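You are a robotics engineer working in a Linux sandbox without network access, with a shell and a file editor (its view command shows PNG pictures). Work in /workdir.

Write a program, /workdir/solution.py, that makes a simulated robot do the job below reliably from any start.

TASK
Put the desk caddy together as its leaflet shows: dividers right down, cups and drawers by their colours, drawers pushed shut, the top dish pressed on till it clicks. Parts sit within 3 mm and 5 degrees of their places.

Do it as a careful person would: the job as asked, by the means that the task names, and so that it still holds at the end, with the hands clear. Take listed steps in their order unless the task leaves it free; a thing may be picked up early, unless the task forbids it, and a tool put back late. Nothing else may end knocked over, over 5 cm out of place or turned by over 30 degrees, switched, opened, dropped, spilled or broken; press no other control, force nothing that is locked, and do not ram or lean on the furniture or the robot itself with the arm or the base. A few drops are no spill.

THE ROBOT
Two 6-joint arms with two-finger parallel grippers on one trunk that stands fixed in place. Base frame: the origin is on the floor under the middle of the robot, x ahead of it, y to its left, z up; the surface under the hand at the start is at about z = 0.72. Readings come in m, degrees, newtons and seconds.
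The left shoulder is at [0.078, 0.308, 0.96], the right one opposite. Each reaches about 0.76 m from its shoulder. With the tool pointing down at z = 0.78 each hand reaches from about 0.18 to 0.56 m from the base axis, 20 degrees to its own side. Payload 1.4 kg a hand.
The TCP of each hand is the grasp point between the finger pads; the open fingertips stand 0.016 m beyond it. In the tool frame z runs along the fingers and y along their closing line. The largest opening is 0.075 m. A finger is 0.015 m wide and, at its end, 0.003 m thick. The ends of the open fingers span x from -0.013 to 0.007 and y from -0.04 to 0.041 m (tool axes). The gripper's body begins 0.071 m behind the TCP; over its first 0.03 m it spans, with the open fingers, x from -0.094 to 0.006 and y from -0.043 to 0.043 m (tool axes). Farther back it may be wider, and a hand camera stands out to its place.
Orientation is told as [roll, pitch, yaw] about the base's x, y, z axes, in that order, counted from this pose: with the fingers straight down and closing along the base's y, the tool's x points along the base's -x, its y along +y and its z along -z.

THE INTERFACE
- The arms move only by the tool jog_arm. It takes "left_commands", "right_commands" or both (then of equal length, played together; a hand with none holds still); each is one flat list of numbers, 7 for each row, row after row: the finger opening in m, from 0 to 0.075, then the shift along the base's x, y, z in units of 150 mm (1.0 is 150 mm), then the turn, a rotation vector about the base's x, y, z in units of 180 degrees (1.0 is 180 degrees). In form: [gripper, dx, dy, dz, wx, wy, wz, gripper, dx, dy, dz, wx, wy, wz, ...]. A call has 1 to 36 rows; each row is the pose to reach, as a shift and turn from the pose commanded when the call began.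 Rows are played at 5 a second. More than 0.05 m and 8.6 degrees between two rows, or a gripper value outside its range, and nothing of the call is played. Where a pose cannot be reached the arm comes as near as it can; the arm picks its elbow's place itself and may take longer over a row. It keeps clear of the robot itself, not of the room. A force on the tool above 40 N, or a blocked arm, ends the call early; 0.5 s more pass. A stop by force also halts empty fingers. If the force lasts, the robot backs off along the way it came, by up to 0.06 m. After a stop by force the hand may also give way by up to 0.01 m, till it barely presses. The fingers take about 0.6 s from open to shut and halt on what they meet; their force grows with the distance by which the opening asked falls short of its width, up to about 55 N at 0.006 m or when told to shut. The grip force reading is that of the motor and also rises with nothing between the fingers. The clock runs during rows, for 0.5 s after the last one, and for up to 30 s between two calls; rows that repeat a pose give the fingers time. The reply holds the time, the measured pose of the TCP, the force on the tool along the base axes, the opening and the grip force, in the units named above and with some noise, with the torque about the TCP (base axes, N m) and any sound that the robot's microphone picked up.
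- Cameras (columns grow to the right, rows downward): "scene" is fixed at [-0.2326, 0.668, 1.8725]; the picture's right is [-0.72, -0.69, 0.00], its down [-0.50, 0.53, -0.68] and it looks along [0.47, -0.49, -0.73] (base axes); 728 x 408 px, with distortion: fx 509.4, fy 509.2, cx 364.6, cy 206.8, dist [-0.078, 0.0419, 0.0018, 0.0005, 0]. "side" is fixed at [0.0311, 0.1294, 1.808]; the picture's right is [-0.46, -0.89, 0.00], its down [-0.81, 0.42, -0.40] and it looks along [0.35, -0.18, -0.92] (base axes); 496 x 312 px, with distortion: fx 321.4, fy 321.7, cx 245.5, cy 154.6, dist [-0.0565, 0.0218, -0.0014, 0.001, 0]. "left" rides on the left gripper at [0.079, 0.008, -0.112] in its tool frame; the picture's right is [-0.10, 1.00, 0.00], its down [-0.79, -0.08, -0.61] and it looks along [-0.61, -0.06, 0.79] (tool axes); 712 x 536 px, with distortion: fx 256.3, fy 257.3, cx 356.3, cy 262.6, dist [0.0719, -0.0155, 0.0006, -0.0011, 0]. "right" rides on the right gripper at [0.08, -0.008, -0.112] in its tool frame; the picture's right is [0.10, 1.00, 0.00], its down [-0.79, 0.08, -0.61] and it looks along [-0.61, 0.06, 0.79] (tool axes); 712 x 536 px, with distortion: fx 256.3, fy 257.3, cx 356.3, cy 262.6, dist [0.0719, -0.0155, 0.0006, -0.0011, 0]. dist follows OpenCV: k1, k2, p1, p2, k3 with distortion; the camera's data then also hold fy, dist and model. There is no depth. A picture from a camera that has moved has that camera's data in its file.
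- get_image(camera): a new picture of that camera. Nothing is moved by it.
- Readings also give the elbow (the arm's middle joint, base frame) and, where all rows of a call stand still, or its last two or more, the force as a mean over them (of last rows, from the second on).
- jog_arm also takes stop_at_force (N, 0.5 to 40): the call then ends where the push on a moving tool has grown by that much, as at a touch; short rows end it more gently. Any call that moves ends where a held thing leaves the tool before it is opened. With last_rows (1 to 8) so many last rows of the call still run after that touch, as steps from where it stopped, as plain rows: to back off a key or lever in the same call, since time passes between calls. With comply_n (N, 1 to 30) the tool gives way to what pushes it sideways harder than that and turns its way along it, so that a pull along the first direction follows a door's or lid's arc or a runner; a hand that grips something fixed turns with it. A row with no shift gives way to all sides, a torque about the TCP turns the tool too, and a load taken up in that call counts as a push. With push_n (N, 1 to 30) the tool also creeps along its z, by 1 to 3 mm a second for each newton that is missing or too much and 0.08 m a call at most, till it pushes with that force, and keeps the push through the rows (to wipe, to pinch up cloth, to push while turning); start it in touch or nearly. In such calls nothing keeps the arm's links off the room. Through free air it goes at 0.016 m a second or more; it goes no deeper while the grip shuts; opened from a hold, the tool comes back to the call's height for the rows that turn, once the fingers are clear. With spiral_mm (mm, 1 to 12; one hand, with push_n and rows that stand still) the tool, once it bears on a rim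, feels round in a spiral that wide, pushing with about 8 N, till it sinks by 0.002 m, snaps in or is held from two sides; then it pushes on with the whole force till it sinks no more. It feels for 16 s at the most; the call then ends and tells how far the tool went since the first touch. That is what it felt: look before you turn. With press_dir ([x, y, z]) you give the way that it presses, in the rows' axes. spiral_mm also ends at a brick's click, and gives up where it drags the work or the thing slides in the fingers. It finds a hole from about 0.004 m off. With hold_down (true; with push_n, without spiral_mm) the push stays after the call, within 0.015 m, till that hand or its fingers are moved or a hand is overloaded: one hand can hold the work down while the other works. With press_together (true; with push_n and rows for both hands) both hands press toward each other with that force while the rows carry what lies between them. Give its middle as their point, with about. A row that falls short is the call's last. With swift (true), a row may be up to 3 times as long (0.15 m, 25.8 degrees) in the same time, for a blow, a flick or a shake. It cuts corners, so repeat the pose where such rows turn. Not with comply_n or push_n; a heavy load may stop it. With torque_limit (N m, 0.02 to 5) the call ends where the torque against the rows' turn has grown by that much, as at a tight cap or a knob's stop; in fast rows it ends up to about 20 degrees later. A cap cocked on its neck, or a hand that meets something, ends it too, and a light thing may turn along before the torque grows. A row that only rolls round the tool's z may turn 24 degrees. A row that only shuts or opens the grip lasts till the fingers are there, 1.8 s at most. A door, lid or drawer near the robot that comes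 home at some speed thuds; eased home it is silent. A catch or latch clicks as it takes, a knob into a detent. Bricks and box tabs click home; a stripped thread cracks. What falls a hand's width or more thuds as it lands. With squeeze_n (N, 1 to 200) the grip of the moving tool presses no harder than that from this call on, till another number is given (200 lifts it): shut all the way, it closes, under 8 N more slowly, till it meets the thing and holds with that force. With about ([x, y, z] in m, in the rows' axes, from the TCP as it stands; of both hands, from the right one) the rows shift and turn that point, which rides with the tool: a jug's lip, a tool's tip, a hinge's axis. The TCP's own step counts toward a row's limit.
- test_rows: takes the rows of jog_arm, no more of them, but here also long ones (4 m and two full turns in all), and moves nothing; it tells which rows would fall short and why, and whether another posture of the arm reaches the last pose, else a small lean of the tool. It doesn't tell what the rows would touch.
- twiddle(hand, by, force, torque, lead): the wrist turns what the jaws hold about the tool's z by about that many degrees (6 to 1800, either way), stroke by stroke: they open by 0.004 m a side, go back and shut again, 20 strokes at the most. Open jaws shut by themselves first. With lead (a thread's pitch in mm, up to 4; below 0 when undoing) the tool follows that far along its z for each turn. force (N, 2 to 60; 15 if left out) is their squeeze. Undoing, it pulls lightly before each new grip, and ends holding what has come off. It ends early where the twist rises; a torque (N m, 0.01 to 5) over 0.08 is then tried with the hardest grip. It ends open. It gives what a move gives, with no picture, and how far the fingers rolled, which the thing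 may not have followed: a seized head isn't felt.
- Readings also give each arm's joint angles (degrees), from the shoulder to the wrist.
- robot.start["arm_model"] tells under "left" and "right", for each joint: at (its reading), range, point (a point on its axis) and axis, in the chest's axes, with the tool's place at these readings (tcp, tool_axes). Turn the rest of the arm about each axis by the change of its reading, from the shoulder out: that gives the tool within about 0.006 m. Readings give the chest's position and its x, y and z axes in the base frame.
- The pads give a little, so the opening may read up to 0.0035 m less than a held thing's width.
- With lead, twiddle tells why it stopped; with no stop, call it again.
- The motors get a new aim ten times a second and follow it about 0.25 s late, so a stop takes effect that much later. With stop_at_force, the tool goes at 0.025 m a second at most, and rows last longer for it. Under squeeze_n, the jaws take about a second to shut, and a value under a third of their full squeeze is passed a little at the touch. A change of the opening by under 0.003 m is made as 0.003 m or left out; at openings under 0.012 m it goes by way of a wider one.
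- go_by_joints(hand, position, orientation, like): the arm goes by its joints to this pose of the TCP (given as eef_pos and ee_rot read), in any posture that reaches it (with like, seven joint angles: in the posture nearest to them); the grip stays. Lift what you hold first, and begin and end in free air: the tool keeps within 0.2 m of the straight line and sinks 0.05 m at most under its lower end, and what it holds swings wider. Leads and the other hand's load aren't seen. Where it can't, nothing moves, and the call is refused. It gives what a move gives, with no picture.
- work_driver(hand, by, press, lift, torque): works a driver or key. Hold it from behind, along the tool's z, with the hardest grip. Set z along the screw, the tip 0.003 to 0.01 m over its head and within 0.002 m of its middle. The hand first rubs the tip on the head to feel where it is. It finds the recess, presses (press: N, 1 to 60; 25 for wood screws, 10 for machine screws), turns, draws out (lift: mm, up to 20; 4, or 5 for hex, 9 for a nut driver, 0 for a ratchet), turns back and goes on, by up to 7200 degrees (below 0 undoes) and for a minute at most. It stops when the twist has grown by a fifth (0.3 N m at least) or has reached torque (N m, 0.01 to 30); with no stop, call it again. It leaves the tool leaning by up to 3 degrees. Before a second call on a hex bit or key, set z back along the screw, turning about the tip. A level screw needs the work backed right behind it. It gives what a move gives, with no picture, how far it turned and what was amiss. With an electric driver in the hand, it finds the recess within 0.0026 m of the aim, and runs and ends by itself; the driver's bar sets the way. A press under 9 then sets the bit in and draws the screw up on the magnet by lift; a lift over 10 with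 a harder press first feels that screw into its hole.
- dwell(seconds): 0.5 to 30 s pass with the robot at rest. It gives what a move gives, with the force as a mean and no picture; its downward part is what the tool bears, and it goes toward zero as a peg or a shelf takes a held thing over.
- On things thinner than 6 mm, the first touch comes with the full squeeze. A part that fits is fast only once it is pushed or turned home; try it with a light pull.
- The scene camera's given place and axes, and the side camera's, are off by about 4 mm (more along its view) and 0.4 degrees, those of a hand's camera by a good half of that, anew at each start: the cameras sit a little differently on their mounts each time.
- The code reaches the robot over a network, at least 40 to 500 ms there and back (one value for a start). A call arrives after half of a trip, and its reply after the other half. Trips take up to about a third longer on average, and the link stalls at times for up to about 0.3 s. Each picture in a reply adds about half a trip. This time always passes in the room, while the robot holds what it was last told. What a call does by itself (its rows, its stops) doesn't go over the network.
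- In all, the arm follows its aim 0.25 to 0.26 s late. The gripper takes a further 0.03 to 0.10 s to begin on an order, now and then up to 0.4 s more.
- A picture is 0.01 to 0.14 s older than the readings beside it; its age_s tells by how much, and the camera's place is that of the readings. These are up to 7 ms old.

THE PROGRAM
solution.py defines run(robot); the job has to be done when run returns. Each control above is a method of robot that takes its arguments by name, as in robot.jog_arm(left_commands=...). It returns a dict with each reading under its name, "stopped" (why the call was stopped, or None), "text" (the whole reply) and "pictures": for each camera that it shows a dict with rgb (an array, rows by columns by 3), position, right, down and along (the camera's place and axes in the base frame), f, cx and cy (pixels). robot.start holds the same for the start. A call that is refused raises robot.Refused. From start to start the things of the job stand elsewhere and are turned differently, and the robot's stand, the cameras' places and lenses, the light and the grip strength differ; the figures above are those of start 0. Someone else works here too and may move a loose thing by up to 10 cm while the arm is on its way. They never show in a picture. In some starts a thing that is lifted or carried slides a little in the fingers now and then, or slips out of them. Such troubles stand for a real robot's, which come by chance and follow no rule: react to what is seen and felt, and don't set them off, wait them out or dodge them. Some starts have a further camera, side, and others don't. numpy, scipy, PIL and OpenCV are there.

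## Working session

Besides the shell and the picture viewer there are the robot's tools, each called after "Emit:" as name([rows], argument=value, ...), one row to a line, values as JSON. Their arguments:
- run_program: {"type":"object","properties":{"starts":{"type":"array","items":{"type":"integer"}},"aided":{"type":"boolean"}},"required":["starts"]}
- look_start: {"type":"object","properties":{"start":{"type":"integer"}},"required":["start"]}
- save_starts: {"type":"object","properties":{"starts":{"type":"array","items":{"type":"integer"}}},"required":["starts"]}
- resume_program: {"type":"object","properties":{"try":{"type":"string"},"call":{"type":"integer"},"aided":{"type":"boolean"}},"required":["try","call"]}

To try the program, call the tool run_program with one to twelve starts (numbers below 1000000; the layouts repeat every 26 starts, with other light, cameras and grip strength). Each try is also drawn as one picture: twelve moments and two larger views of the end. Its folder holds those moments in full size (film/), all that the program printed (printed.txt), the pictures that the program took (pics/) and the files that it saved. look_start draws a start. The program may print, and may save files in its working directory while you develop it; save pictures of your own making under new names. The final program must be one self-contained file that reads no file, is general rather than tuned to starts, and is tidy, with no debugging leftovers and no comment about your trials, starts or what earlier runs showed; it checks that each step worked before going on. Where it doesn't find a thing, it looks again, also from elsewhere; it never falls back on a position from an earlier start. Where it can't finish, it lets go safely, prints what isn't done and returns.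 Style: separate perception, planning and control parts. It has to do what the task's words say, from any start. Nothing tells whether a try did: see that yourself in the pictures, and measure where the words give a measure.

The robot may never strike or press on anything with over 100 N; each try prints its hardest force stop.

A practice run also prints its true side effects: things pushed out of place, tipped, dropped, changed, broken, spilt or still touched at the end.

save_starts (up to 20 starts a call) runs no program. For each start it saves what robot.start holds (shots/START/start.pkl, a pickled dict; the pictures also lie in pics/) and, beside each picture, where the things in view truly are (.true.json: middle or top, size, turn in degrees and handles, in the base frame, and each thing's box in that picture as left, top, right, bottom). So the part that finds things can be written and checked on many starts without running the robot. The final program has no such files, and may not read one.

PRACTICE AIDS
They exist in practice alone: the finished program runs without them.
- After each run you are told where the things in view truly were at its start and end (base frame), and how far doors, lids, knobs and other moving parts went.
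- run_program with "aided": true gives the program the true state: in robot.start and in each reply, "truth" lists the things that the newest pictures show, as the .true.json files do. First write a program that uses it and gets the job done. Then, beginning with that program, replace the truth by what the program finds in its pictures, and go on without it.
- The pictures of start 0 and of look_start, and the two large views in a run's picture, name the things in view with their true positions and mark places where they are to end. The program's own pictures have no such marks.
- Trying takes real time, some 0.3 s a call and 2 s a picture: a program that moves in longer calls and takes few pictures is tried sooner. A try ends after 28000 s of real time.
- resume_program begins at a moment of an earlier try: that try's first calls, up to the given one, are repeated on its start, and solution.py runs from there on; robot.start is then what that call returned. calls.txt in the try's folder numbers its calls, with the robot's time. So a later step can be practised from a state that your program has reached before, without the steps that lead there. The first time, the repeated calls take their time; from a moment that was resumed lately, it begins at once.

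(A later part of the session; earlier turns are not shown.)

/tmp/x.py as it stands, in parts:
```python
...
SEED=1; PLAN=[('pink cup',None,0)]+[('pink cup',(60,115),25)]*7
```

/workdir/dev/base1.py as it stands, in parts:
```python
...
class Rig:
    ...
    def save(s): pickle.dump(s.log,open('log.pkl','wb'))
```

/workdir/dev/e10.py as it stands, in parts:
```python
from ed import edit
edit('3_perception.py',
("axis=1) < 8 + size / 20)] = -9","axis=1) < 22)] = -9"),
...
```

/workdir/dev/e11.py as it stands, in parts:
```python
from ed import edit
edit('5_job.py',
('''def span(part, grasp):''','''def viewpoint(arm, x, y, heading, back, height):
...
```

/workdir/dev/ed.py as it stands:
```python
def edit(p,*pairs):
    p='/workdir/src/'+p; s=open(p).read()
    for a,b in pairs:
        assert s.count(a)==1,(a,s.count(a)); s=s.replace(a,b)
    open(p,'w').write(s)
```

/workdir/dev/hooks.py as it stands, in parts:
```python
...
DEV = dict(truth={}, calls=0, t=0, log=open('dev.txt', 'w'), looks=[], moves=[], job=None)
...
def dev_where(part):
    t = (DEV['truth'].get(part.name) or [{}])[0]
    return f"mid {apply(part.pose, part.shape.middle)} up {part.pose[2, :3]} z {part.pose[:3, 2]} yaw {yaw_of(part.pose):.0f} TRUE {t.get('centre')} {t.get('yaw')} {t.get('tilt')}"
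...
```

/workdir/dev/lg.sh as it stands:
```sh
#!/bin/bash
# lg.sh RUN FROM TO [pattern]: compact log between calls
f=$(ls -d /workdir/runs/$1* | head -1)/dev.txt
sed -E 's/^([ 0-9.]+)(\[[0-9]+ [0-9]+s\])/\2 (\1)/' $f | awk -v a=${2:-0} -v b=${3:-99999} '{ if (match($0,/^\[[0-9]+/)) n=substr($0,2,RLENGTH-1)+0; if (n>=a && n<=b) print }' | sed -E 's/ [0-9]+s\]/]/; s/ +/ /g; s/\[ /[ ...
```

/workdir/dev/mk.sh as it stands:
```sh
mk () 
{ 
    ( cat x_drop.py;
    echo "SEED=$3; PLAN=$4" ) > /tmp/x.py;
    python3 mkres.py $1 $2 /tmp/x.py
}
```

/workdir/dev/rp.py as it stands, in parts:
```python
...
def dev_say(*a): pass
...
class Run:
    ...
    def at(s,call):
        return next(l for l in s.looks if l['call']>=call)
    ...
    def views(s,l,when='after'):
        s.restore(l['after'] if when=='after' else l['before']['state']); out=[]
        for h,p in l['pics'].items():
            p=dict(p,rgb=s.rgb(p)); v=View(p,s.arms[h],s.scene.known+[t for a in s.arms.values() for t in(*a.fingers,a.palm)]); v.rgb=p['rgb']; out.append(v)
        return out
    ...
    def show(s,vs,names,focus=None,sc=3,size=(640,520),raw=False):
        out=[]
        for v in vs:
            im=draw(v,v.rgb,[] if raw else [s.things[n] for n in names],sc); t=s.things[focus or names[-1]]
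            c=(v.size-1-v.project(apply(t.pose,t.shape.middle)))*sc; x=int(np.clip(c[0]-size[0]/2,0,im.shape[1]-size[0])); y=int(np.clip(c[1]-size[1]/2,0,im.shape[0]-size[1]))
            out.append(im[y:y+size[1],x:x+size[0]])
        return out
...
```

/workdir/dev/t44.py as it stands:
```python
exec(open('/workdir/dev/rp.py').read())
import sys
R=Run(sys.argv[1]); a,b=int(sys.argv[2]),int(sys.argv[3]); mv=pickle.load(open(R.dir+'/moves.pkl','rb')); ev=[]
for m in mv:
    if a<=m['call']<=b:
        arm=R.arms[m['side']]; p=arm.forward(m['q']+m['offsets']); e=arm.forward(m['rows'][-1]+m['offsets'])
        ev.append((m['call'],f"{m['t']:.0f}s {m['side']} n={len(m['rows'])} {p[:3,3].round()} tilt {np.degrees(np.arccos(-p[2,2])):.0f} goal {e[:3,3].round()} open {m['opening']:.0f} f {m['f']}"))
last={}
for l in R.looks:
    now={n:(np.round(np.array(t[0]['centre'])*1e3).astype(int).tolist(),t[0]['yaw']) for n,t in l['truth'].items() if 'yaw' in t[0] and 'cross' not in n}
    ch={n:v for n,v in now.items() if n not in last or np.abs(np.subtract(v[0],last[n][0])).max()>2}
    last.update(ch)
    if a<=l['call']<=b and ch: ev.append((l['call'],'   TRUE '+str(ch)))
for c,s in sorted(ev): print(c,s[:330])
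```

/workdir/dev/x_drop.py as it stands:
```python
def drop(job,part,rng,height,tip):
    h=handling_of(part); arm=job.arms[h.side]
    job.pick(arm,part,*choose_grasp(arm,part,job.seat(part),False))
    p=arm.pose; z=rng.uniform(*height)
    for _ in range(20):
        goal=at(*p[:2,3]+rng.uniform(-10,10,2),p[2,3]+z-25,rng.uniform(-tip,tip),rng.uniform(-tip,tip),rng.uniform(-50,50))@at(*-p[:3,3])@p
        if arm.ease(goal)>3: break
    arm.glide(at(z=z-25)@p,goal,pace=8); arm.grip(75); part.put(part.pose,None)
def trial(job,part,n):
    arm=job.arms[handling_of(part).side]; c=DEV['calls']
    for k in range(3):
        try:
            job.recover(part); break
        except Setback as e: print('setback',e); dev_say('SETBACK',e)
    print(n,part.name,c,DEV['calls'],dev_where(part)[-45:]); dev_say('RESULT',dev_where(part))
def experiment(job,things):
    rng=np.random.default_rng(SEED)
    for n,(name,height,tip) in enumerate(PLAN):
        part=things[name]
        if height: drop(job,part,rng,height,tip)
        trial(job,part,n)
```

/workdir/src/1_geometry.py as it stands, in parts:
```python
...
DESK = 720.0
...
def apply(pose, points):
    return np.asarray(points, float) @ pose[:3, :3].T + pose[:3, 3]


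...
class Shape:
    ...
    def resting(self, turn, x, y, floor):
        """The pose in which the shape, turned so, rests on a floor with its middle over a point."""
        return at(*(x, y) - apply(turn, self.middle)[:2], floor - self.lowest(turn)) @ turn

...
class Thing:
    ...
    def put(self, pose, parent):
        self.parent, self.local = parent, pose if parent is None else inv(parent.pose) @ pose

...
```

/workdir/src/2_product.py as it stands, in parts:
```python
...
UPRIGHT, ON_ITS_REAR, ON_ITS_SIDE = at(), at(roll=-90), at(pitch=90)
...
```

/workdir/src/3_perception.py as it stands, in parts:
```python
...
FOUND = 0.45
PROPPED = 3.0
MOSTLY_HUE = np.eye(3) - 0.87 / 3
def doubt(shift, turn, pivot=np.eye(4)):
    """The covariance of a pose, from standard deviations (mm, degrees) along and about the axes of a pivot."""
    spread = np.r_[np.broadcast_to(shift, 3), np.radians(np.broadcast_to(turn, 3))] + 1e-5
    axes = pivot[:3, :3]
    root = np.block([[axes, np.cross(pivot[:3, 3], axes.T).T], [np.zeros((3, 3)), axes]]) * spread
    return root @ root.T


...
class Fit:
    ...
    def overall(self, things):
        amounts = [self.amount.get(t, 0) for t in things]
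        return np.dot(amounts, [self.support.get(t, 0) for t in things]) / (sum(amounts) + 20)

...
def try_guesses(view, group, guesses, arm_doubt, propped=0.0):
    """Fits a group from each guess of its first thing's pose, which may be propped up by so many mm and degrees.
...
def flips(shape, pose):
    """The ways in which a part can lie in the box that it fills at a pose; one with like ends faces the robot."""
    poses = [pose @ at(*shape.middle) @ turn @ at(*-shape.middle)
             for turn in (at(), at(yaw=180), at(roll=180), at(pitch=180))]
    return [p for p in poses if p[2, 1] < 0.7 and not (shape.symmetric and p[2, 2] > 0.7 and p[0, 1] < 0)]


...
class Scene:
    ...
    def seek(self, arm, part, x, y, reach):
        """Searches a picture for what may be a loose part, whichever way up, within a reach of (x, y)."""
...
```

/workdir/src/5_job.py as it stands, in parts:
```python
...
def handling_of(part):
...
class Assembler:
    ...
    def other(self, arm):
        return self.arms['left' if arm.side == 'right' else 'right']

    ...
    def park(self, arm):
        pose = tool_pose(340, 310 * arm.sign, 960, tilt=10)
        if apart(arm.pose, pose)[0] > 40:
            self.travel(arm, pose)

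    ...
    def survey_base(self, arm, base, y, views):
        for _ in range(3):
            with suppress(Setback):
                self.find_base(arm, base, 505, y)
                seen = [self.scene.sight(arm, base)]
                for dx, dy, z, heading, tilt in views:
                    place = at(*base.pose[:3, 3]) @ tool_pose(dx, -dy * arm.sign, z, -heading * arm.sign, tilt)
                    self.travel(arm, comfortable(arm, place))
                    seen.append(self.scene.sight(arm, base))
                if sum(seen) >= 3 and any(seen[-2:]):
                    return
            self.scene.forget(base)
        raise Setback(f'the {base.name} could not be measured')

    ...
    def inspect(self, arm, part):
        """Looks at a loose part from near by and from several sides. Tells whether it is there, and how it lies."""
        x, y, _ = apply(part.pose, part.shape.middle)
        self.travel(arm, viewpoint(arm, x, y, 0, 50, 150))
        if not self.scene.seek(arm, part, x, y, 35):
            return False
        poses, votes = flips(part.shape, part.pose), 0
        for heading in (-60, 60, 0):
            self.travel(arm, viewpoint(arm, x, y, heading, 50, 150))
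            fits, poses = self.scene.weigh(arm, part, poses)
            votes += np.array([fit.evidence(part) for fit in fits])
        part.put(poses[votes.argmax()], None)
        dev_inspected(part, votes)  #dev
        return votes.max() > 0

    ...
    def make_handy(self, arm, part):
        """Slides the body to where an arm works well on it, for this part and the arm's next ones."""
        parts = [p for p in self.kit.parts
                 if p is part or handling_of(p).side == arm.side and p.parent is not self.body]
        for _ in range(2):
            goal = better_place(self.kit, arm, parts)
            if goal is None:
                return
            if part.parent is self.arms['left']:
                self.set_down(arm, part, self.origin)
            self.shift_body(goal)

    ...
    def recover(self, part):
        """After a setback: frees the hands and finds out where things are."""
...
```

View /workdir/view/a.png

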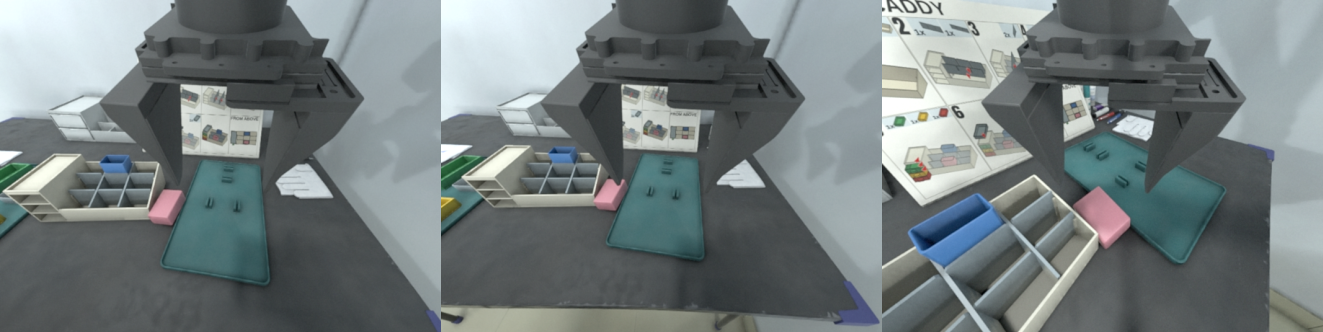

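```bash
cd /workdir/dev; cat > t65.py <<'EOF'
exec(open('/workdir/dev/rp.py').read())
import sys
name=sys.argv[2]
R=Run(sys.argv[1]); part=R.things[name]
for c in map(int,sys.argv[3:]):
    l=R.at(c); _,x,y,reach=l['seek']; t=l['truth'][name][0]; print(c,reach,t['centre'],t['yaw'],t.get('tilt'),t['foot_top_z'])
    for PROPPED in (3.,5.,7.):
        v=R.views(l)[0]; R.scene.view=lambda a:v; G=[]; t0=time.time()
        def dev_guess(thing,fit,group): G.append((float(fit.overall(group)),thing.pose))
        R.scene.seek(v.owner,part,x,y,min(reach,90))
        G.sort(key=lambda g:-g[0])
        print('  ',PROPPED,f'{time.time()-t0:.0f}s',*[f"{o:.2f} {apply(P,part.shape.middle).round()} up{P[2,:3].round(2)} z{P[:2,2].round(1)} |" for o,P in G[:2]])
EOF
OMP_NUM_THREADS=1 python3 t65.py 035_start77 'pink cup' 336 361 379 390 422 > /tmp/a.txt & OMP_NUM_THREADS=1 python3 t65.py 034_start77 'pink cup' 272 300 331 395 > /tmp/b.txt; wait; cat /tmp/a.txt /tmp/b.txt | sed -E 's/ +/ /g; s/\. / /g'
```

```text
336 35 [0.46, -0.19, 0.742] 78.0 88 [0.718, 0.766]
 3.0 6s 0.34 [ 460 -208 743.] up[-0 -1 -0.01] z[-0.2 -1 ] | 0.34 [ 460 -207 746.] up[ 0.99 -0.02 -0.11] z[-0 -1.] |
 5.0 6s 0.38 [ 463 -206 739.] up[-0.05 -0.98 0.18] z[-0.3 -0.9] | 0.36 [ 460 -206 744.] up[ 0.99 0.03 -0.13] z[ 0 -1.] |
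 7.0 6s 0.38 [ 451 -204 750.] up[-0.04 -0.99 0.17] z[-0.3 -1 ] | 0.38 [ 463 -206 739.] up[-0.07 -0.98 0.18] z[-0.3 -0.9] |
361 35 [0.46, -0.19, 0.742] 78.0 88 [0.718, 0.766]
 3.0 7s 0.33 [ 445 -214 742.] up[-0.03 -1 -0.08] z[-1 0.2] | 0.33 [ 446 -214 742.] up[-0.02 -1 -0.08] z[-1 0.2] |
 5.0 7s 0.36 [ 446 -213 742.] up[-0.16 -0.98 -0.09] z[-1 0.2] | 0.35 [ 449 -213 740.] up[ 0.18 -0.98 0.06] z[ 1 -0.2] |
 7.0 7s 0.38 [ 449 -204 752.] up[-0.04 -0.99 0.16] z[-0.3 -1 ] | 0.36 [ 449 -213 740.] up[ 0.19 -0.98 0.06] z[ 1 -0.2] |
379 35 [0.46, -0.19, 0.742] 78.0 88 [0.718, 0.766]
 3.0 6s 0.38 [ 456 -204 743.] up[-0.03 -0.99 0.16] z[-0.3 -1 ] | 0.37 [ 463 -205 740.] up[-0.01 -0.99 0.16] z[-0.3 -1 ] |
 5.0 7s 0.39 [ 450 -204 749.] up[-0.04 -0.99 0.16] z[-0.3 -1 ] | 0.37 [ 448 -212 740.] up[ 0.19 -0.98 0.06] z[ 1 -0.2] |
 7.0 7s 0.38 [ 447 -214 742.] up[-0.19 -0.98 -0.09] z[-1 0.2] | 0.37 [ 462 -207 741.] up[-1 0.01 0.09] z[-0 1.] |
390 35 [0.46, -0.19, 0.742] 78.0 88 [0.718, 0.766]
 3.0 7s 0.43 [ 462 -208 741.] up[ 0.01 -0.98 0.18] z[-0.3 -0.9] | 0.40 [ 443 -217 745.] up[ 0.03 -1 -0.02] z[ 1 -0.2] |
 5.0 7s 0.39 [ 442 -216 746.] up[ 0.03 -1 -0.02] z[ 1 -0.2] | 0.39 [ 443 -216 746.] up[ 0.03 -1 -0.02] z[ 1 -0.2] |
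 7.0 7s 0.42 [ 463 -209 740.] up[-0.01 -0.98 0.19] z[-0.3 -0.9] | 0.40 [ 448 -215 740.] up[ 0.21 -0.98 0.05] z[ 1 -0.3] |
422 35 [0.465, -0.185, 0.736] 84.0 89 [0.719, 0.754]
 3.0 7s 0.37 [ 452 -208 737.] up[-0.02 -1 0.04] z[ 1 -0.2] | 0.36 [ 454 -205 751.] up[1 0.02 0 ] z[-0.2 -1 ] |
 5.0 7s 0.37 [ 451 -208 736.] up[-0.03 -1 0.03] z[ 1 -0.2] | 0.37 [ 452 -208 736.] up[-0.03 -1 0.04] z[ 1 -0.2] |
 7.0 7s 0.37 [ 458 -199 747.] up[-0.01 -1 -0.03] z[-0.2 -1 ] | 0.32 [ 456 -205 750.] up[-0.99 0.1 0.01] z[-0.2 -1 ] |
272 35 [0.411, -0.285, 0.75] -106.0 89 [0.722, 0.778]
 3.0 6s 0.64 [ 390 -306 752.] up[ 1 -0.02 0.05] z[0.3 1 ] | 0.63 [ 390 -306 752.] up[-1 0.02 0.05] z[0.3 1 ] |
 5.0 6s 0.64 [ 390 -306 752.] up[ 1 -0.02 0.05] z[0.3 1 ] | 0.64 [ 390 -306 752.] up[-1 0.02 0.05] z[0.3 1 ] |
 7.0 6s 0.64 [ 390 -306 752.] up[-1 0.02 0.05] z[0.3 1 ] | 0.63 [ 392 -306 750.] up[-1 0.04 0 ] z[0.3 0.9] |
300 35 [0.389, -0.332, 0.761] 122.0 0 [0.724, 0.798]
 3.0 6s 0.57 [ 367 -354 761.] up[0.01 0 1 ] z[-0 0.] | 0.57 [ 366 -355 761.] up[0.01 0.01 1 ] z[-0 0.] |
 5.0 6s 0.57 [ 366 -355 762.] up[0.01 0.01 1 ] z[-0 0.] | 0.57 [ 366 -354 761.] up[0.01 0 1 ] z[-0 0.] |
 7.0 6s 0.57 [ 366 -355 762.] up[0.01 0.01 1 ] z[-0 0.] | 0.57 [ 367 -354 762.] up[0.01 0.01 1 ] z[-0 0.] |
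331 35 [0.396, -0.22, 0.747] -150.0 82 [0.722, 0.771]
 3.0 7s 0.56 [ 380 -238 745.] up[ 0.06 -0.99 0.14] z[-0.5 0.9] | 0.49 [ 377 -237 748.] up[-0.04 -1 0 ] z[-0.4 0.9] |
 5.0 7s 0.55 [ 380 -238 747.] up[ 0.08 -0.99 0.14] z[-0.5 0.9] | 0.49 [ 377 -237 751.] up[-0.06 -1 0 ] z[-0.4 0.9] |
 7.0 7s 0.53 [ 380 -238 746.] up[ 0.11 -0.98 0.15] z[-0.5 0.9] | 0.49 [ 377 -238 751.] up[-0.07 -1 -0 ] z[-0.4 0.9] |
395 35 [0.279, -0.362, 0.741] 42.0 95 [0.718, 0.765]
 3.0 7s 0.60 [ 254 -378 742.] up[ 0.05 -1 -0.08] z[-0.6 0.8] | 0.60 [ 254 -378 742.] up[ 0.04 -1 -0.08] z[-0.6 0.8] |
 5.0 7s 0.61 [ 255 -377 743.] up[ 0.07 -0.99 -0.08] z[-0.6 0.8] | 0.61 [ 255 -377 743.] up[ 0.06 -0.99 -0.08] z[-0.6 0.8] |
 7.0 7s 0.61 [ 254 -378 743.] up[ 0.07 -0.99 -0.08] z[-0.6 0.8] | 0.61 [ 255 -378 743.] up[ 0.07 -0.99 -0.08] z[-0.6 0.8] |
```

```bash
cd /workdir/dev; cat > t66.py <<'EOF'
exec(open('/workdir/dev/rp.py').read())
import sys
R=Run('035_start77'); part=R.things['pink cup']; out=[]
for c,g in ((422,None),(424,None),(426,None),(336,1)):
    l=R.at(c); v=R.views(l)[0]
    P=part.shape.resting(at(yaw=-99)@ON_ITS_REAR,452,-208,DESK) if not g else part.shape.resting(at(yaw=-103)@at(pitch=0,roll=0)@ON_ITS_REAR,446,-214,DESK+4)
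    rs=try_guesses(v,[part],flips(part.shape,P),doubt(2,.5),5.); print([(round(float(f.support.get(part,0)),2),round(f.amount.get(part,0))) for f,_,_ in rs])
    f,P,a=max(rs,key=lambda r:r[0].overall([part])); part.put(P,None); v.owner.local=a
    out.append(R.show([v],['body','pink cup'],sc=4,size=(380,380))[0][...,::-1])
Image.fromarray(np.hstack(out)).save('/workdir/view/a.png')
EOF
OMP_NUM_THREADS=1 python3 t66.py
```

```text
[(0.46, 76), (0.4, 61)]
[(0.69, 43), (0.5, 59)]
[(0.39, 80), (0.36, 114)]
[(0.45, 62), (0.44, 90)]
```

View /workdir/view/a.png

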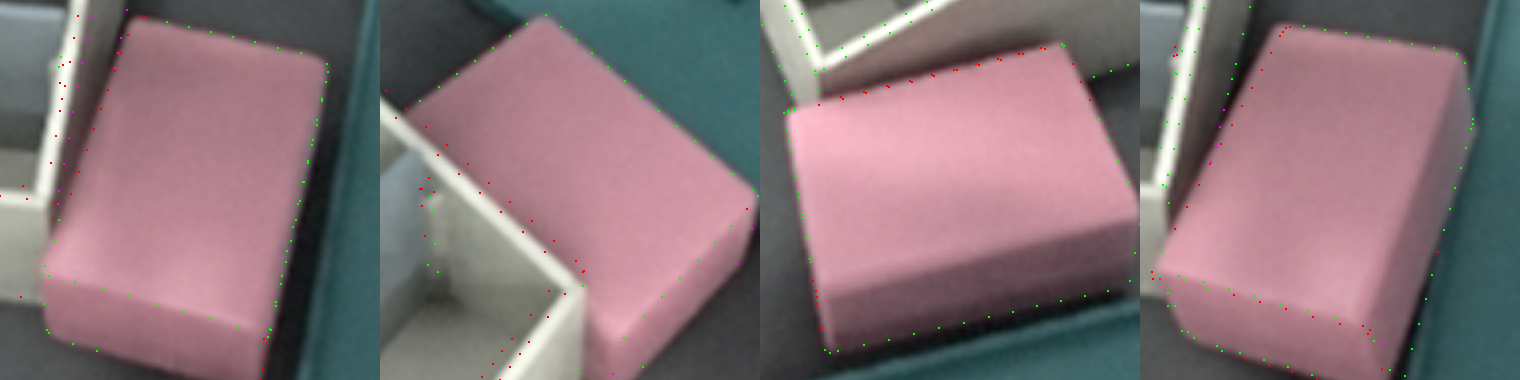

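```bash
cd /workdir/dev; python3 - <<'EOF'
from ed import edit
edit('3_perception.py',("PROPPED = 3.0","PROPPED = 5.0"))
edit('5_job.py',("return votes.max() > 0","return votes.max() > 8"))
s=open('x_drop.py').read()
s=s.replace("""        if height: drop(job,part,rng,height,tip)
        trial(job,part,n)""","""        if name in dead: continue
        try:
            job.park(job.other(job.arms[handling_of(part).side]))
            if height: drop(job,part,rng,height,tip)
        except Setback as e: print('drop failed',e); dev_say('DROPFAIL',e)
        if not trial(job,part,n): dead.add(name)""").replace("rng=np.random.default_rng(SEED)","rng=np.random.default_rng(SEED); dead=set()")
s=s.replace("job.recover(part); break","job.recover(part); ok=True; break").replace("c=DEV['calls']\n","c=DEV['calls']; ok=False\n").replace("range(3):\n        try","range(2):\n        try")
s=s.replace("dev_say('RESULT',dev_where(part))","dev_say('RESULT',dev_where(part)); return ok")
open('x_drop.py','w').write(s)
EOF
for s in 76 78 79 80; do ./lg.sh 032_start$s 0 999 "SEATED. right cross"; done; . ./mk.sh; c=$(./lg.sh 032_start76 0 999 "SEATED. right cross" | sed -E 's/^\[([0-9]+).*/\1/'); mk 032_start76 $c 2 "[('blue cup',(60,115),10)]*3+[('pink cup',(60,115),10)]*2+[('red drawer',(45,70),15)]*2+[('top dish',(60,120),15)]*2+[('yellow drawer',(100,120),35)]*2"
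```

```text
[205] SEATED? right cross divider 0.3 0.8 true [1 1.1 0] yaw 1
[207] SEATED? right cross divider 0.4 0.5 true [0 -1 0] yaw 0
[179] SEATED? right cross divider 0.6 0.8 true [1.1 0.1 0] yaw 0
[199] SEATED? right cross divider 0.2 0.9 true [0 0 0] yaw 0
1808 lines
```

Emit:
resume_program(try="032_start76", call=205, aided=true)

```text
start 76: the program ran to its end; ended at 2004 s after 541 calls; force stops 0; side effects: caddy clips on the floor; picture: runs/036_start76/film.png
truly, at the start (base frame, m): caddy body middle [0.567, -0.041, 0.77], turned -82.0 degrees; low long divider middle [0.565, -0.302, 0.751], turned -91.0 degrees; tall long divider middle [0.615, -0.303, 0.759], turned -91.0 degrees; sloped cross divider middle [0.474, -0.264, 0.762], turned -91.0 degrees; sloped cross divider middle [0.472, -0.334, 0.762], turned -91.0 degrees; blue pen cup middle [0.364, -0.252, 0.773], turned -91.0 degrees; pink clip cup middle [0.362, -0.342, 0.761], turned -91.0 degrees; red caddy drawer middle [0.375, 0.276, 0.737], turned -89.0 degrees; yellow caddy drawer middle [0.376, 0.19, 0.737], turned -89.0 degrees; green caddy drawer middle [0.53, 0.278, 0.737], turned -89.0 degrees; caddy top dish middle [0.534, 0.192, 0.735], turned -89.0 degrees; caddy drawers tray middle [0.452, 0.234, 0.725], turned -89.0 degrees; caddy dividers tray middle [0.485, -0.3, 0.729], turned -91.0 degrees; loose stack of plastic gloves middle [0.584, -0.548, 0.723], its own corners [[0.527, -0.481, 0.722], [0.524, -0.614, 0.723], [0.664, -0.604, 0.723], [0.644, -0.473, 0.722]], 100% lying open
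truly, at the end (base frame, m): caddy body middle [0.52, -0.048, 0.77], turned -92.0 degrees; low long divider middle [0.5, -0.077, 0.751], turned -91.0 degrees; tall long divider middle [0.538, -0.078, 0.759], turned -91.0 degrees; sloped cross divider middle [0.52, -0.048, 0.762], turned -91.0 degrees; sloped cross divider middle [0.519, -0.107, 0.762], turned -91.0 degrees; blue pen cup middle [0.258, -0.258, 0.736], turned -123.0 degrees; pink clip cup middle [-0.276, -0.094, 0.026], turned 139.0 degrees; red caddy drawer middle [0.339, 0.296, 0.743], turned -48.0 degrees; yellow caddy drawer middle [0.327, 0.115, 0.741], turned -66.0 degrees; green caddy drawer middle [0.531, 0.278, 0.737], turned -89.0 degrees; caddy top dish middle [0.542, 0.197, 0.735], turned -54.0 degrees; caddy drawers tray middle [0.453, 0.234, 0.725], turned -89.0 degrees; caddy dividers tray middle [0.478, -0.296, 0.729], turned -91.0 degrees; loose stack of plastic gloves middle [0.584, -0.548, 0.723], its own corners [[0.527, -0.481, 0.722], [0.524, -0.614, 0.723], [0.664, -0.604, 0.723], [0.644, -0.473, 0.722]], 100% lying open
truly, parts that move: upper organiser drawer slides from 0 (shut) to 145 (open) mm: 0 at the start, 0 to 0 on the way, 0 at the end; lower organiser drawer slides from 0 (shut) to 145 (open) mm: 0 at the start, 0 to 0 on the way, 0 at the end
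setback the right arm stopped: out of reach
setback the right arm stopped: out of reach
0 blue cup 220 260  yaw 58 TRUE [0.258, -0.258, 0.736] -123.0 89
setback the right arm stopped: out of reach
3 pink cup 274 356 yaw -120 TRUE [0.359, -0.316, 0.761] -122.0 0
setback the pink cup was not found
setback the pink cup was not found
4 pink cup 374 427  yaw 61 TRUE [-0.276, -0.094, 0.026] 139.0 89
5 red drawer 440 458  ] yaw -60 TRUE [0.355, 0.286, 0.741] -62.0 4
6 red drawer 473 493 ] yaw -46 TRUE [0.338, 0.296, 0.743] -48.0 10
7 top dish 506 527 .] yaw -51 TRUE [0.532, 0.196, 0.735] -53.0 0
8 top dish 540 560 .] yaw -52 TRUE [0.541, 0.197, 0.735] -54.0 0
9 yellow drawer 573 703  ] yaw -37 TRUE [0.333, 0.119, 0.742] -39.0 9
setback the left arm stopped: out of reach
setback the left arm stopped: out of reach
10 yellow drawer 717 746 ] yaw 116 TRUE [0.327, 0.115, 0.741] -66.0 10
```

```bash
cd /workdir/dev; W=230 ./lg.sh 036_start76 205 800 "insp|righting|REPLY|SETB|DROP" | sed -E 's/approached as far as the arm can//; s/hand out of reach//'; OMP_NUM_THREADS=1 python3 t44.py 036_start76 226 238;  OMP_NUM_THREADS=1 python3 t44.py 036_start76 722 735
```

```text
[238] inspected [49.7 41.2] mid [265.4 -253.6 736.4] up [0 -1 0] z [-0.9 0.5 0] yaw 58 TRUE [0.258, -0.258, 0.736] -123.0 89
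[238] righting 0.1 pick [234 -234 742] tilt 39 camlow False ease 14 put [370 -250 810] tilt 50 camlow True ease 16 [370 -245 724 0 0 0]
[240] REPLY None ["right , : row 18 (row 18: the arm would meet the robot's body; short by 0.002 m and 7.0 degrees)"] [-0.3, 0.7, 0.1] 71.0 [230.2 -260.5 855.8]
[240] SETBACK the right arm stopped: out of reach
[258] inspected [56.1 36.8] mid [265.6 -253.7 737] up [0 -1 0] z [-0.9 0.5 0] yaw 58 TRUE [0.258, -0.258, 0.736] -123.0 89
[258] righting 0.1 pick [234 -234 743] tilt 39 camlow False ease 14 put [370 -250 810] tilt 50 camlow True ease 16 [370 -245 724 0 0 0]
[260] REPLY None ["right , : row 18 (row 18: the arm would meet the robot's body; short by 0.001 m and 7.0 degrees)"] [1.5, 0.6, -0.3] 71.0 [230.7 -265 856.1]
[260] SETBACK the right arm stopped: out of reach
[293] inspected [85.5 85.5 34.8 33.2] mid [406.6 -288.6 748.6] up [1 0 0] z [0.9 0.5 0] yaw -112 TRUE [0.397, -0.296, 0.75] -151.0 89
[293] righting 0.3 pick [428 -276 764] tilt 24 camlow False ease 11 put [362 -328 786] tilt 65 camlow True ease 23 [370 -315 724 0 0 -120]
[304] REPLY None ['right , : row 8 (row 8: joint 4 at its end (1 is at the shoulder); short by 0.003 m and 0.0 degrees)'] [-2.6, -0.5, -0.5] 33.8 [444.1 -265.2 764.8]
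[304] SETBACK the right arm stopped: out of reach
[328] inspected [80.6 80.8 28.5 31] mid [407.4 -282.3 748.5] up [1 0 0] z [0.8 0.5 0] yaw -109 TRUE [0.398, -0.29, 0.75] -150.0 89
[328] righting 0.4 pick [428 -269 764] tilt 24 camlow False ease 10 put [362 -328 786] tilt 65 camlow True ease 23 [370 -315 724 0 0 -120]
[356] inspected [71.4 30 30.4] mid [368 -309.5 761.1] up [0 0 1] z [0 0 1] yaw -120 TRUE [0.359, -0.316, 0.761] -122.0 0
[374] REPLY None ['heard: thud'] [-1.0, 0.5, 0.0] 74.9 [364.6 -307.9 873.8]
[375] REPLY None ['heard: thud'] [1.5, 0.0, 0.2] 74.9 [363 -307.8 872.6]
[396] SETBACK the pink cup was not found
[421] inspected [-26.5 -27.5 -72.8] mid [176.5 -271.4 762.3] up [0 0 -1] z [0 0 -1] yaw 61 TRUE [-0.276, -0.094, 0.026] 139.0 89
[427] SETBACK the pink cup was not found
[458] inspected [108.5 56.9 55.1 127.4] mid [346.8 293.3 741.5] up [-0.1 0 1] z [0 -0.1 1] yaw -60 TRUE [0.355, 0.286, 0.741] -62.0 4
[493] inspected [90.7 51.9 49.8 108.8] mid [328.9 302.3 745.1] up [-0.2 0 1] z [0.1 -0.2 1] yaw -46 TRUE [0.338, 0.296, 0.743] -48.0 10
[527] inspected [88.2 88.9 109.2] mid [525.2 208.6 733.9] up [0 0 1] z [0 0 1] yaw -51 TRUE [0.532, 0.196, 0.735] -53.0 0
[560] inspected [86.4 86.6 112] mid [533.8 209.5 734.2] up [0 0 1] z [0 0 1] yaw -52 TRUE [0.541, 0.197, 0.735] -54.0 0
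[573] REPLY None ['heard: thud'] [-1.4, -0.3, 0.1] 74.9 [326.2 184.6 848.4]
[591] inspected [100.4 49 20 95.4] mid [353.7 212.4 738] up [0 0 -1] z [0 0 -1] yaw 132 TRUE [0.359, 0.208, 0.737] -50.0 0
[591] righting 0.0 pick [323 184 747] tilt 45 camlow True ease 24 put [370 219 830] tilt 45 camlow False ease 43 [370 222.8 781 -90 0 180]
[619] inspected [81.4 33.9 9.2 75.1] mid [372.5 120.3 742.7] up [0 0.1 -1] z [0 0.1 -1] yaw 179 TRUE [0.375, 0.117, 0.741] -2.0 9
[619] righting 0.1 pick [372 77 746] tilt 33 camlow False ease 17 put [370 184 830] tilt 65 camlow True ease 23 [370 187.8 781 -90 0 180]
[648] inspected [87.1 76.2] mid [370.8 176.1 790] up [0 -1 -0] z [0 1 -0] yaw 0 TRUE [0.376, 0.172, 0.788] -1.0 90
[648] righting 0.1 pick [370 185 832] tilt 40 camlow False ease 32 put [334 189 746] tilt 50 camlow True ease 18 [376.1 213.5 724 0 0 -60]
[675] inspected [112.2 61.7 9.8 108.6] mid [370.8 211.2 737.6] up [0 0 -1] z [0 0 -1] yaw 120 TRUE [0.376, 0.206, 0.737] -61.0 0
[675] righting 0.0 pick [335 190 747] tilt 50 camlow True ease 19 put [375 218 830] tilt 40 camlow False ease 25 [376.4 221.1 781 -90 0 150]
[703] inspected [77.6 27 49.3 75.2] mid [330.2 119.1 743.6] up [-0.1 0.1 1] z [0 -0.2 1] yaw -37 TRUE [0.333, 0.119, 0.742] -39.0 9
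[717] REPLY None ['heard: thud'] [-0.6, 0.9, -0.2] 74.9 [304.2 98.3 858.9]
[735] inspected [77.1 51 19.6 74.9] mid [323.8 114.7 742.9] up [0.2 0.1 -1] z [0 0.2 -1] yaw 116 TRUE [0.327, 0.115, 0.741] -66.0 10
[735] righting 0.0 pick [286 95 749] tilt 45 camlow False ease 38 put [340 78 826] tilt 50 camlow True ease 18 [341.4 81.1 777 -90 0 150]
[737] REPLY None ["left , : row 24 (row 24: the arm would meet the robot's body; short by 0.006 m and 8.0 degrees)"] [-0.7, -0.1, 0.3] 71.0 [284.4 125.3 866]
[737] SETBACK the left arm stopped: out of reach
[746] REPLY None ["left , : row 1 (row 1: the arm would meet the robot's body; short by 0.003 m and 0.0 degrees)"] [0.0, 0.0, 0.6] 71.0 [277.3 118.9 877.6]
[746] SETBACK the left arm stopped: out of reach
226 469s left n=3 [336. 311. 977.] tilt 10 goal [337. 311. 980.] open 75 f [0.6, 0.2, -0.3]
227    TRUE {'blue cup': ([258, -258, 736], -123.0)}
228 473s right n=9 [ 282. -260.  971.] tilt 12 goal [ 282. -258.  974.] open 75 f [0.7, 0.0, -0.5]
231 489s right n=10 [ 269. -254.  870.] tilt 12 goal [ 268. -256.  866.] open 75 f [-0.1, 0.1, 0.4]
233 502s right n=15 [ 269. -212.  868.] tilt 12 goal [ 270. -212.  869.] open 75 f [-0.4, 0.1, -0.9]
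235 509s right n=25 [ 270. -298.  871.] tilt 12 goal [ 270. -298.  871.] open 75 f [-0.1, -0.3, -0.4]
237 514s right n=15 [ 270. -255.  869.] tilt 12 goal [ 272. -255.  869.] open 75 f [-0.2, -0.3, 0.2]
722 1933s left n=4 [302.  90. 871.] tilt 36 goal [301.  88. 870.] open 75 f [-0.7, 1.8, -0.9]
723 1935s left n=3 [302.  91. 871.] tilt 36 goal [301.  89. 870.] open 75 f [-0.2, 0.2, 0.3]
724    TRUE {'yellow drawer': ([327, 115, 741], -66.0)}
725 1940s left n=16 [271. 159. 972.] tilt 12 goal [270. 158. 971.] open 75 f [0.2, -0.5, 0.9]
728 1956s left n=10 [273. 117. 869.] tilt 12 goal [270. 118. 866.] open 75 f [0.0, 0.6, 1.3]
730 1969s left n=15 [298. 161. 869.] tilt 12 goal [297. 160. 871.] open 75 f [2.1, -0.1, -0.4]
732 1976s left n=25 [296.  74. 869.] tilt 12 goal [297.  73. 868.] open 75 f [-0.1, -0.5, 0.6]
734 1980s left n=15 [272. 118. 870.] tilt 12 goal [272. 117. 871.] open 75 f [-0.1, 0.0, 0.0]
```

```bash
cd /workdir/dev; W=130 ./lg.sh 036_start76 440 800 "weigh|insp" | sed -E 's/mid.*up/up/; s/yaw.*TRUE/TRUE/' | awk '{ if ($2=="weigh") {$1="";$2=""; printf "%s |", $0} else print "\n   ", $0}'; OMP_NUM_THREADS=1 cat > t67.py <<'EOF'
exec(open('/workdir/dev/rp.py').read())
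import sys
R=Run(sys.argv[1]); part=R.things[sys.argv[2]]; out=[]
for c in map(int,sys.argv[3:]):
    l=R.at(c); v=R.views(l)[0]; rs=try_guesses(v,[part],l['seek'][1],doubt(2,.5),5.)
    f,P,a=max(rs,key=lambda r:r[0].overall([part])+(r[1][2,2]>.7)); part.put(P,None); v.owner.local=a
    out.append(R.show([v],[part.name],sc=4,size=(500,500))[0][...,::-1])
Image.fromarray(np.hstack(out)).save('/workdir/view/a.png')
EOF
OMP_NUM_THREADS=1 python3 t67.py 036_start76 'yellow drawer' 587 589 591
```

```text
  0.74/126 0.57/123 0.52/170 0.69/171 |  0.79/101 0.70/81 0.62/136 0.74/147 |  0.73/132 0.64/119 0.57/164 0.70/177 |
    [458] inspected [108.5 56.9 55.1 127.4] up [-0.1 0 1] z [0 -0.1 1] TRUE [0.355, 0.286, 0.741] -62.
  0.67/122 0.53/127 0.49/171 0.62/165 |  0.76/110 0.66/99 0.63/127 0.78/141 |  0.71/111 0.64/109 0.58/151 0.67/154 |
    [493] inspected [90.7 51.9 49.8 108.8] up [-0.2 0 1] z [0.1 -0.2 1] TRUE [0.338, 0.296, 0.743] -48
  0.71/98 0.72/99 0.73/121 |  0.78/83 0.78/84 0.81/125 |  0.78/106 0.78/106 0.73/109 |
    [527] inspected [88.2 88.9 109.2] up [0 0 1] z [0 0 1] TRUE [0.532, 0.196, 0.735] -53.0 0
  0.73/99 0.73/99 0.73/122 |  0.77/83 0.77/83 0.80/124 |  0.75/107 0.76/107 0.75/115 |
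    [560] inspected [86.4 86.6 112] up [0 0 1] z [0 0 1] TRUE [0.541, 0.197, 0.735] -54.0 0
  0.75/114 0.58/93 0.49/138 0.65/163 |  0.74/105 0.65/108 0.54/134 0.64/149 |  0.75/115 0.61/102 0.47/137 0.66/161 |
    [591] inspected [100.4 49 20 95.4] up [0 0 -1] z [0 0 -1] TRUE [0.359, 0.208, 0.737] -50.0 0
  0.72/93 0.56/109 0.47/155 0.60/134 |  0.69/109 0.69/76 0.49/134 0.62/160 |  0.69/124 0.50/89 0.45/142 0.61/168 |
    [619] inspected [81.4 33.9 9.2 75.1] up [0 0.1 -1] z [0 0.1 -1] TRUE [0.375, 0.117, 0.741] -2.0 9
  0.62/138 0.66/108 |  0.75/121 0.63/151 |  0.72/101 0.71/99 |
    [648] inspected [87.1 76.2] up [0 -1 -0] z [0 1 -0] TRUE [0.376, 0.172, 0.788] -1.0 90
  0.78/123 0.64/115 0.45/134 0.68/169 |  0.79/103 0.68/88 0.49/127 0.68/147 |  0.75/120 0.64/103 0.48/135 0.67/166 |
    [675] inspected [112.2 61.7 9.8 108.6] up [0 0 -1] z [0 0 -1] TRUE [0.376, 0.206, 0.737] -61.0 0
  0.57/152 0.46/161 0.54/119 0.66/111 |  0.67/147 0.60/122 0.69/84 0.65/115 |  0.61/168 0.50/131 0.65/93 0.68/123 |
    [703] inspected [77.6 27 49.3 75.2] up [-0.1 0.1 1] z [0 -0.2 1] TRUE [0.333, 0.119, 0.742] -39.0 
  0.67/118 0.56/115 0.46/157 0.60/156 |  0.72/97 0.73/71 0.52/140 0.65/143 |  0.65/128 0.62/107 0.50/162 0.59/171 |
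    [735] inspected [77.1 51 19.6 74.9] up [0.2 0.1 -1] z [0 0.2 -1] TRUE [0.327, 0.115, 0.741] -66.0 
```

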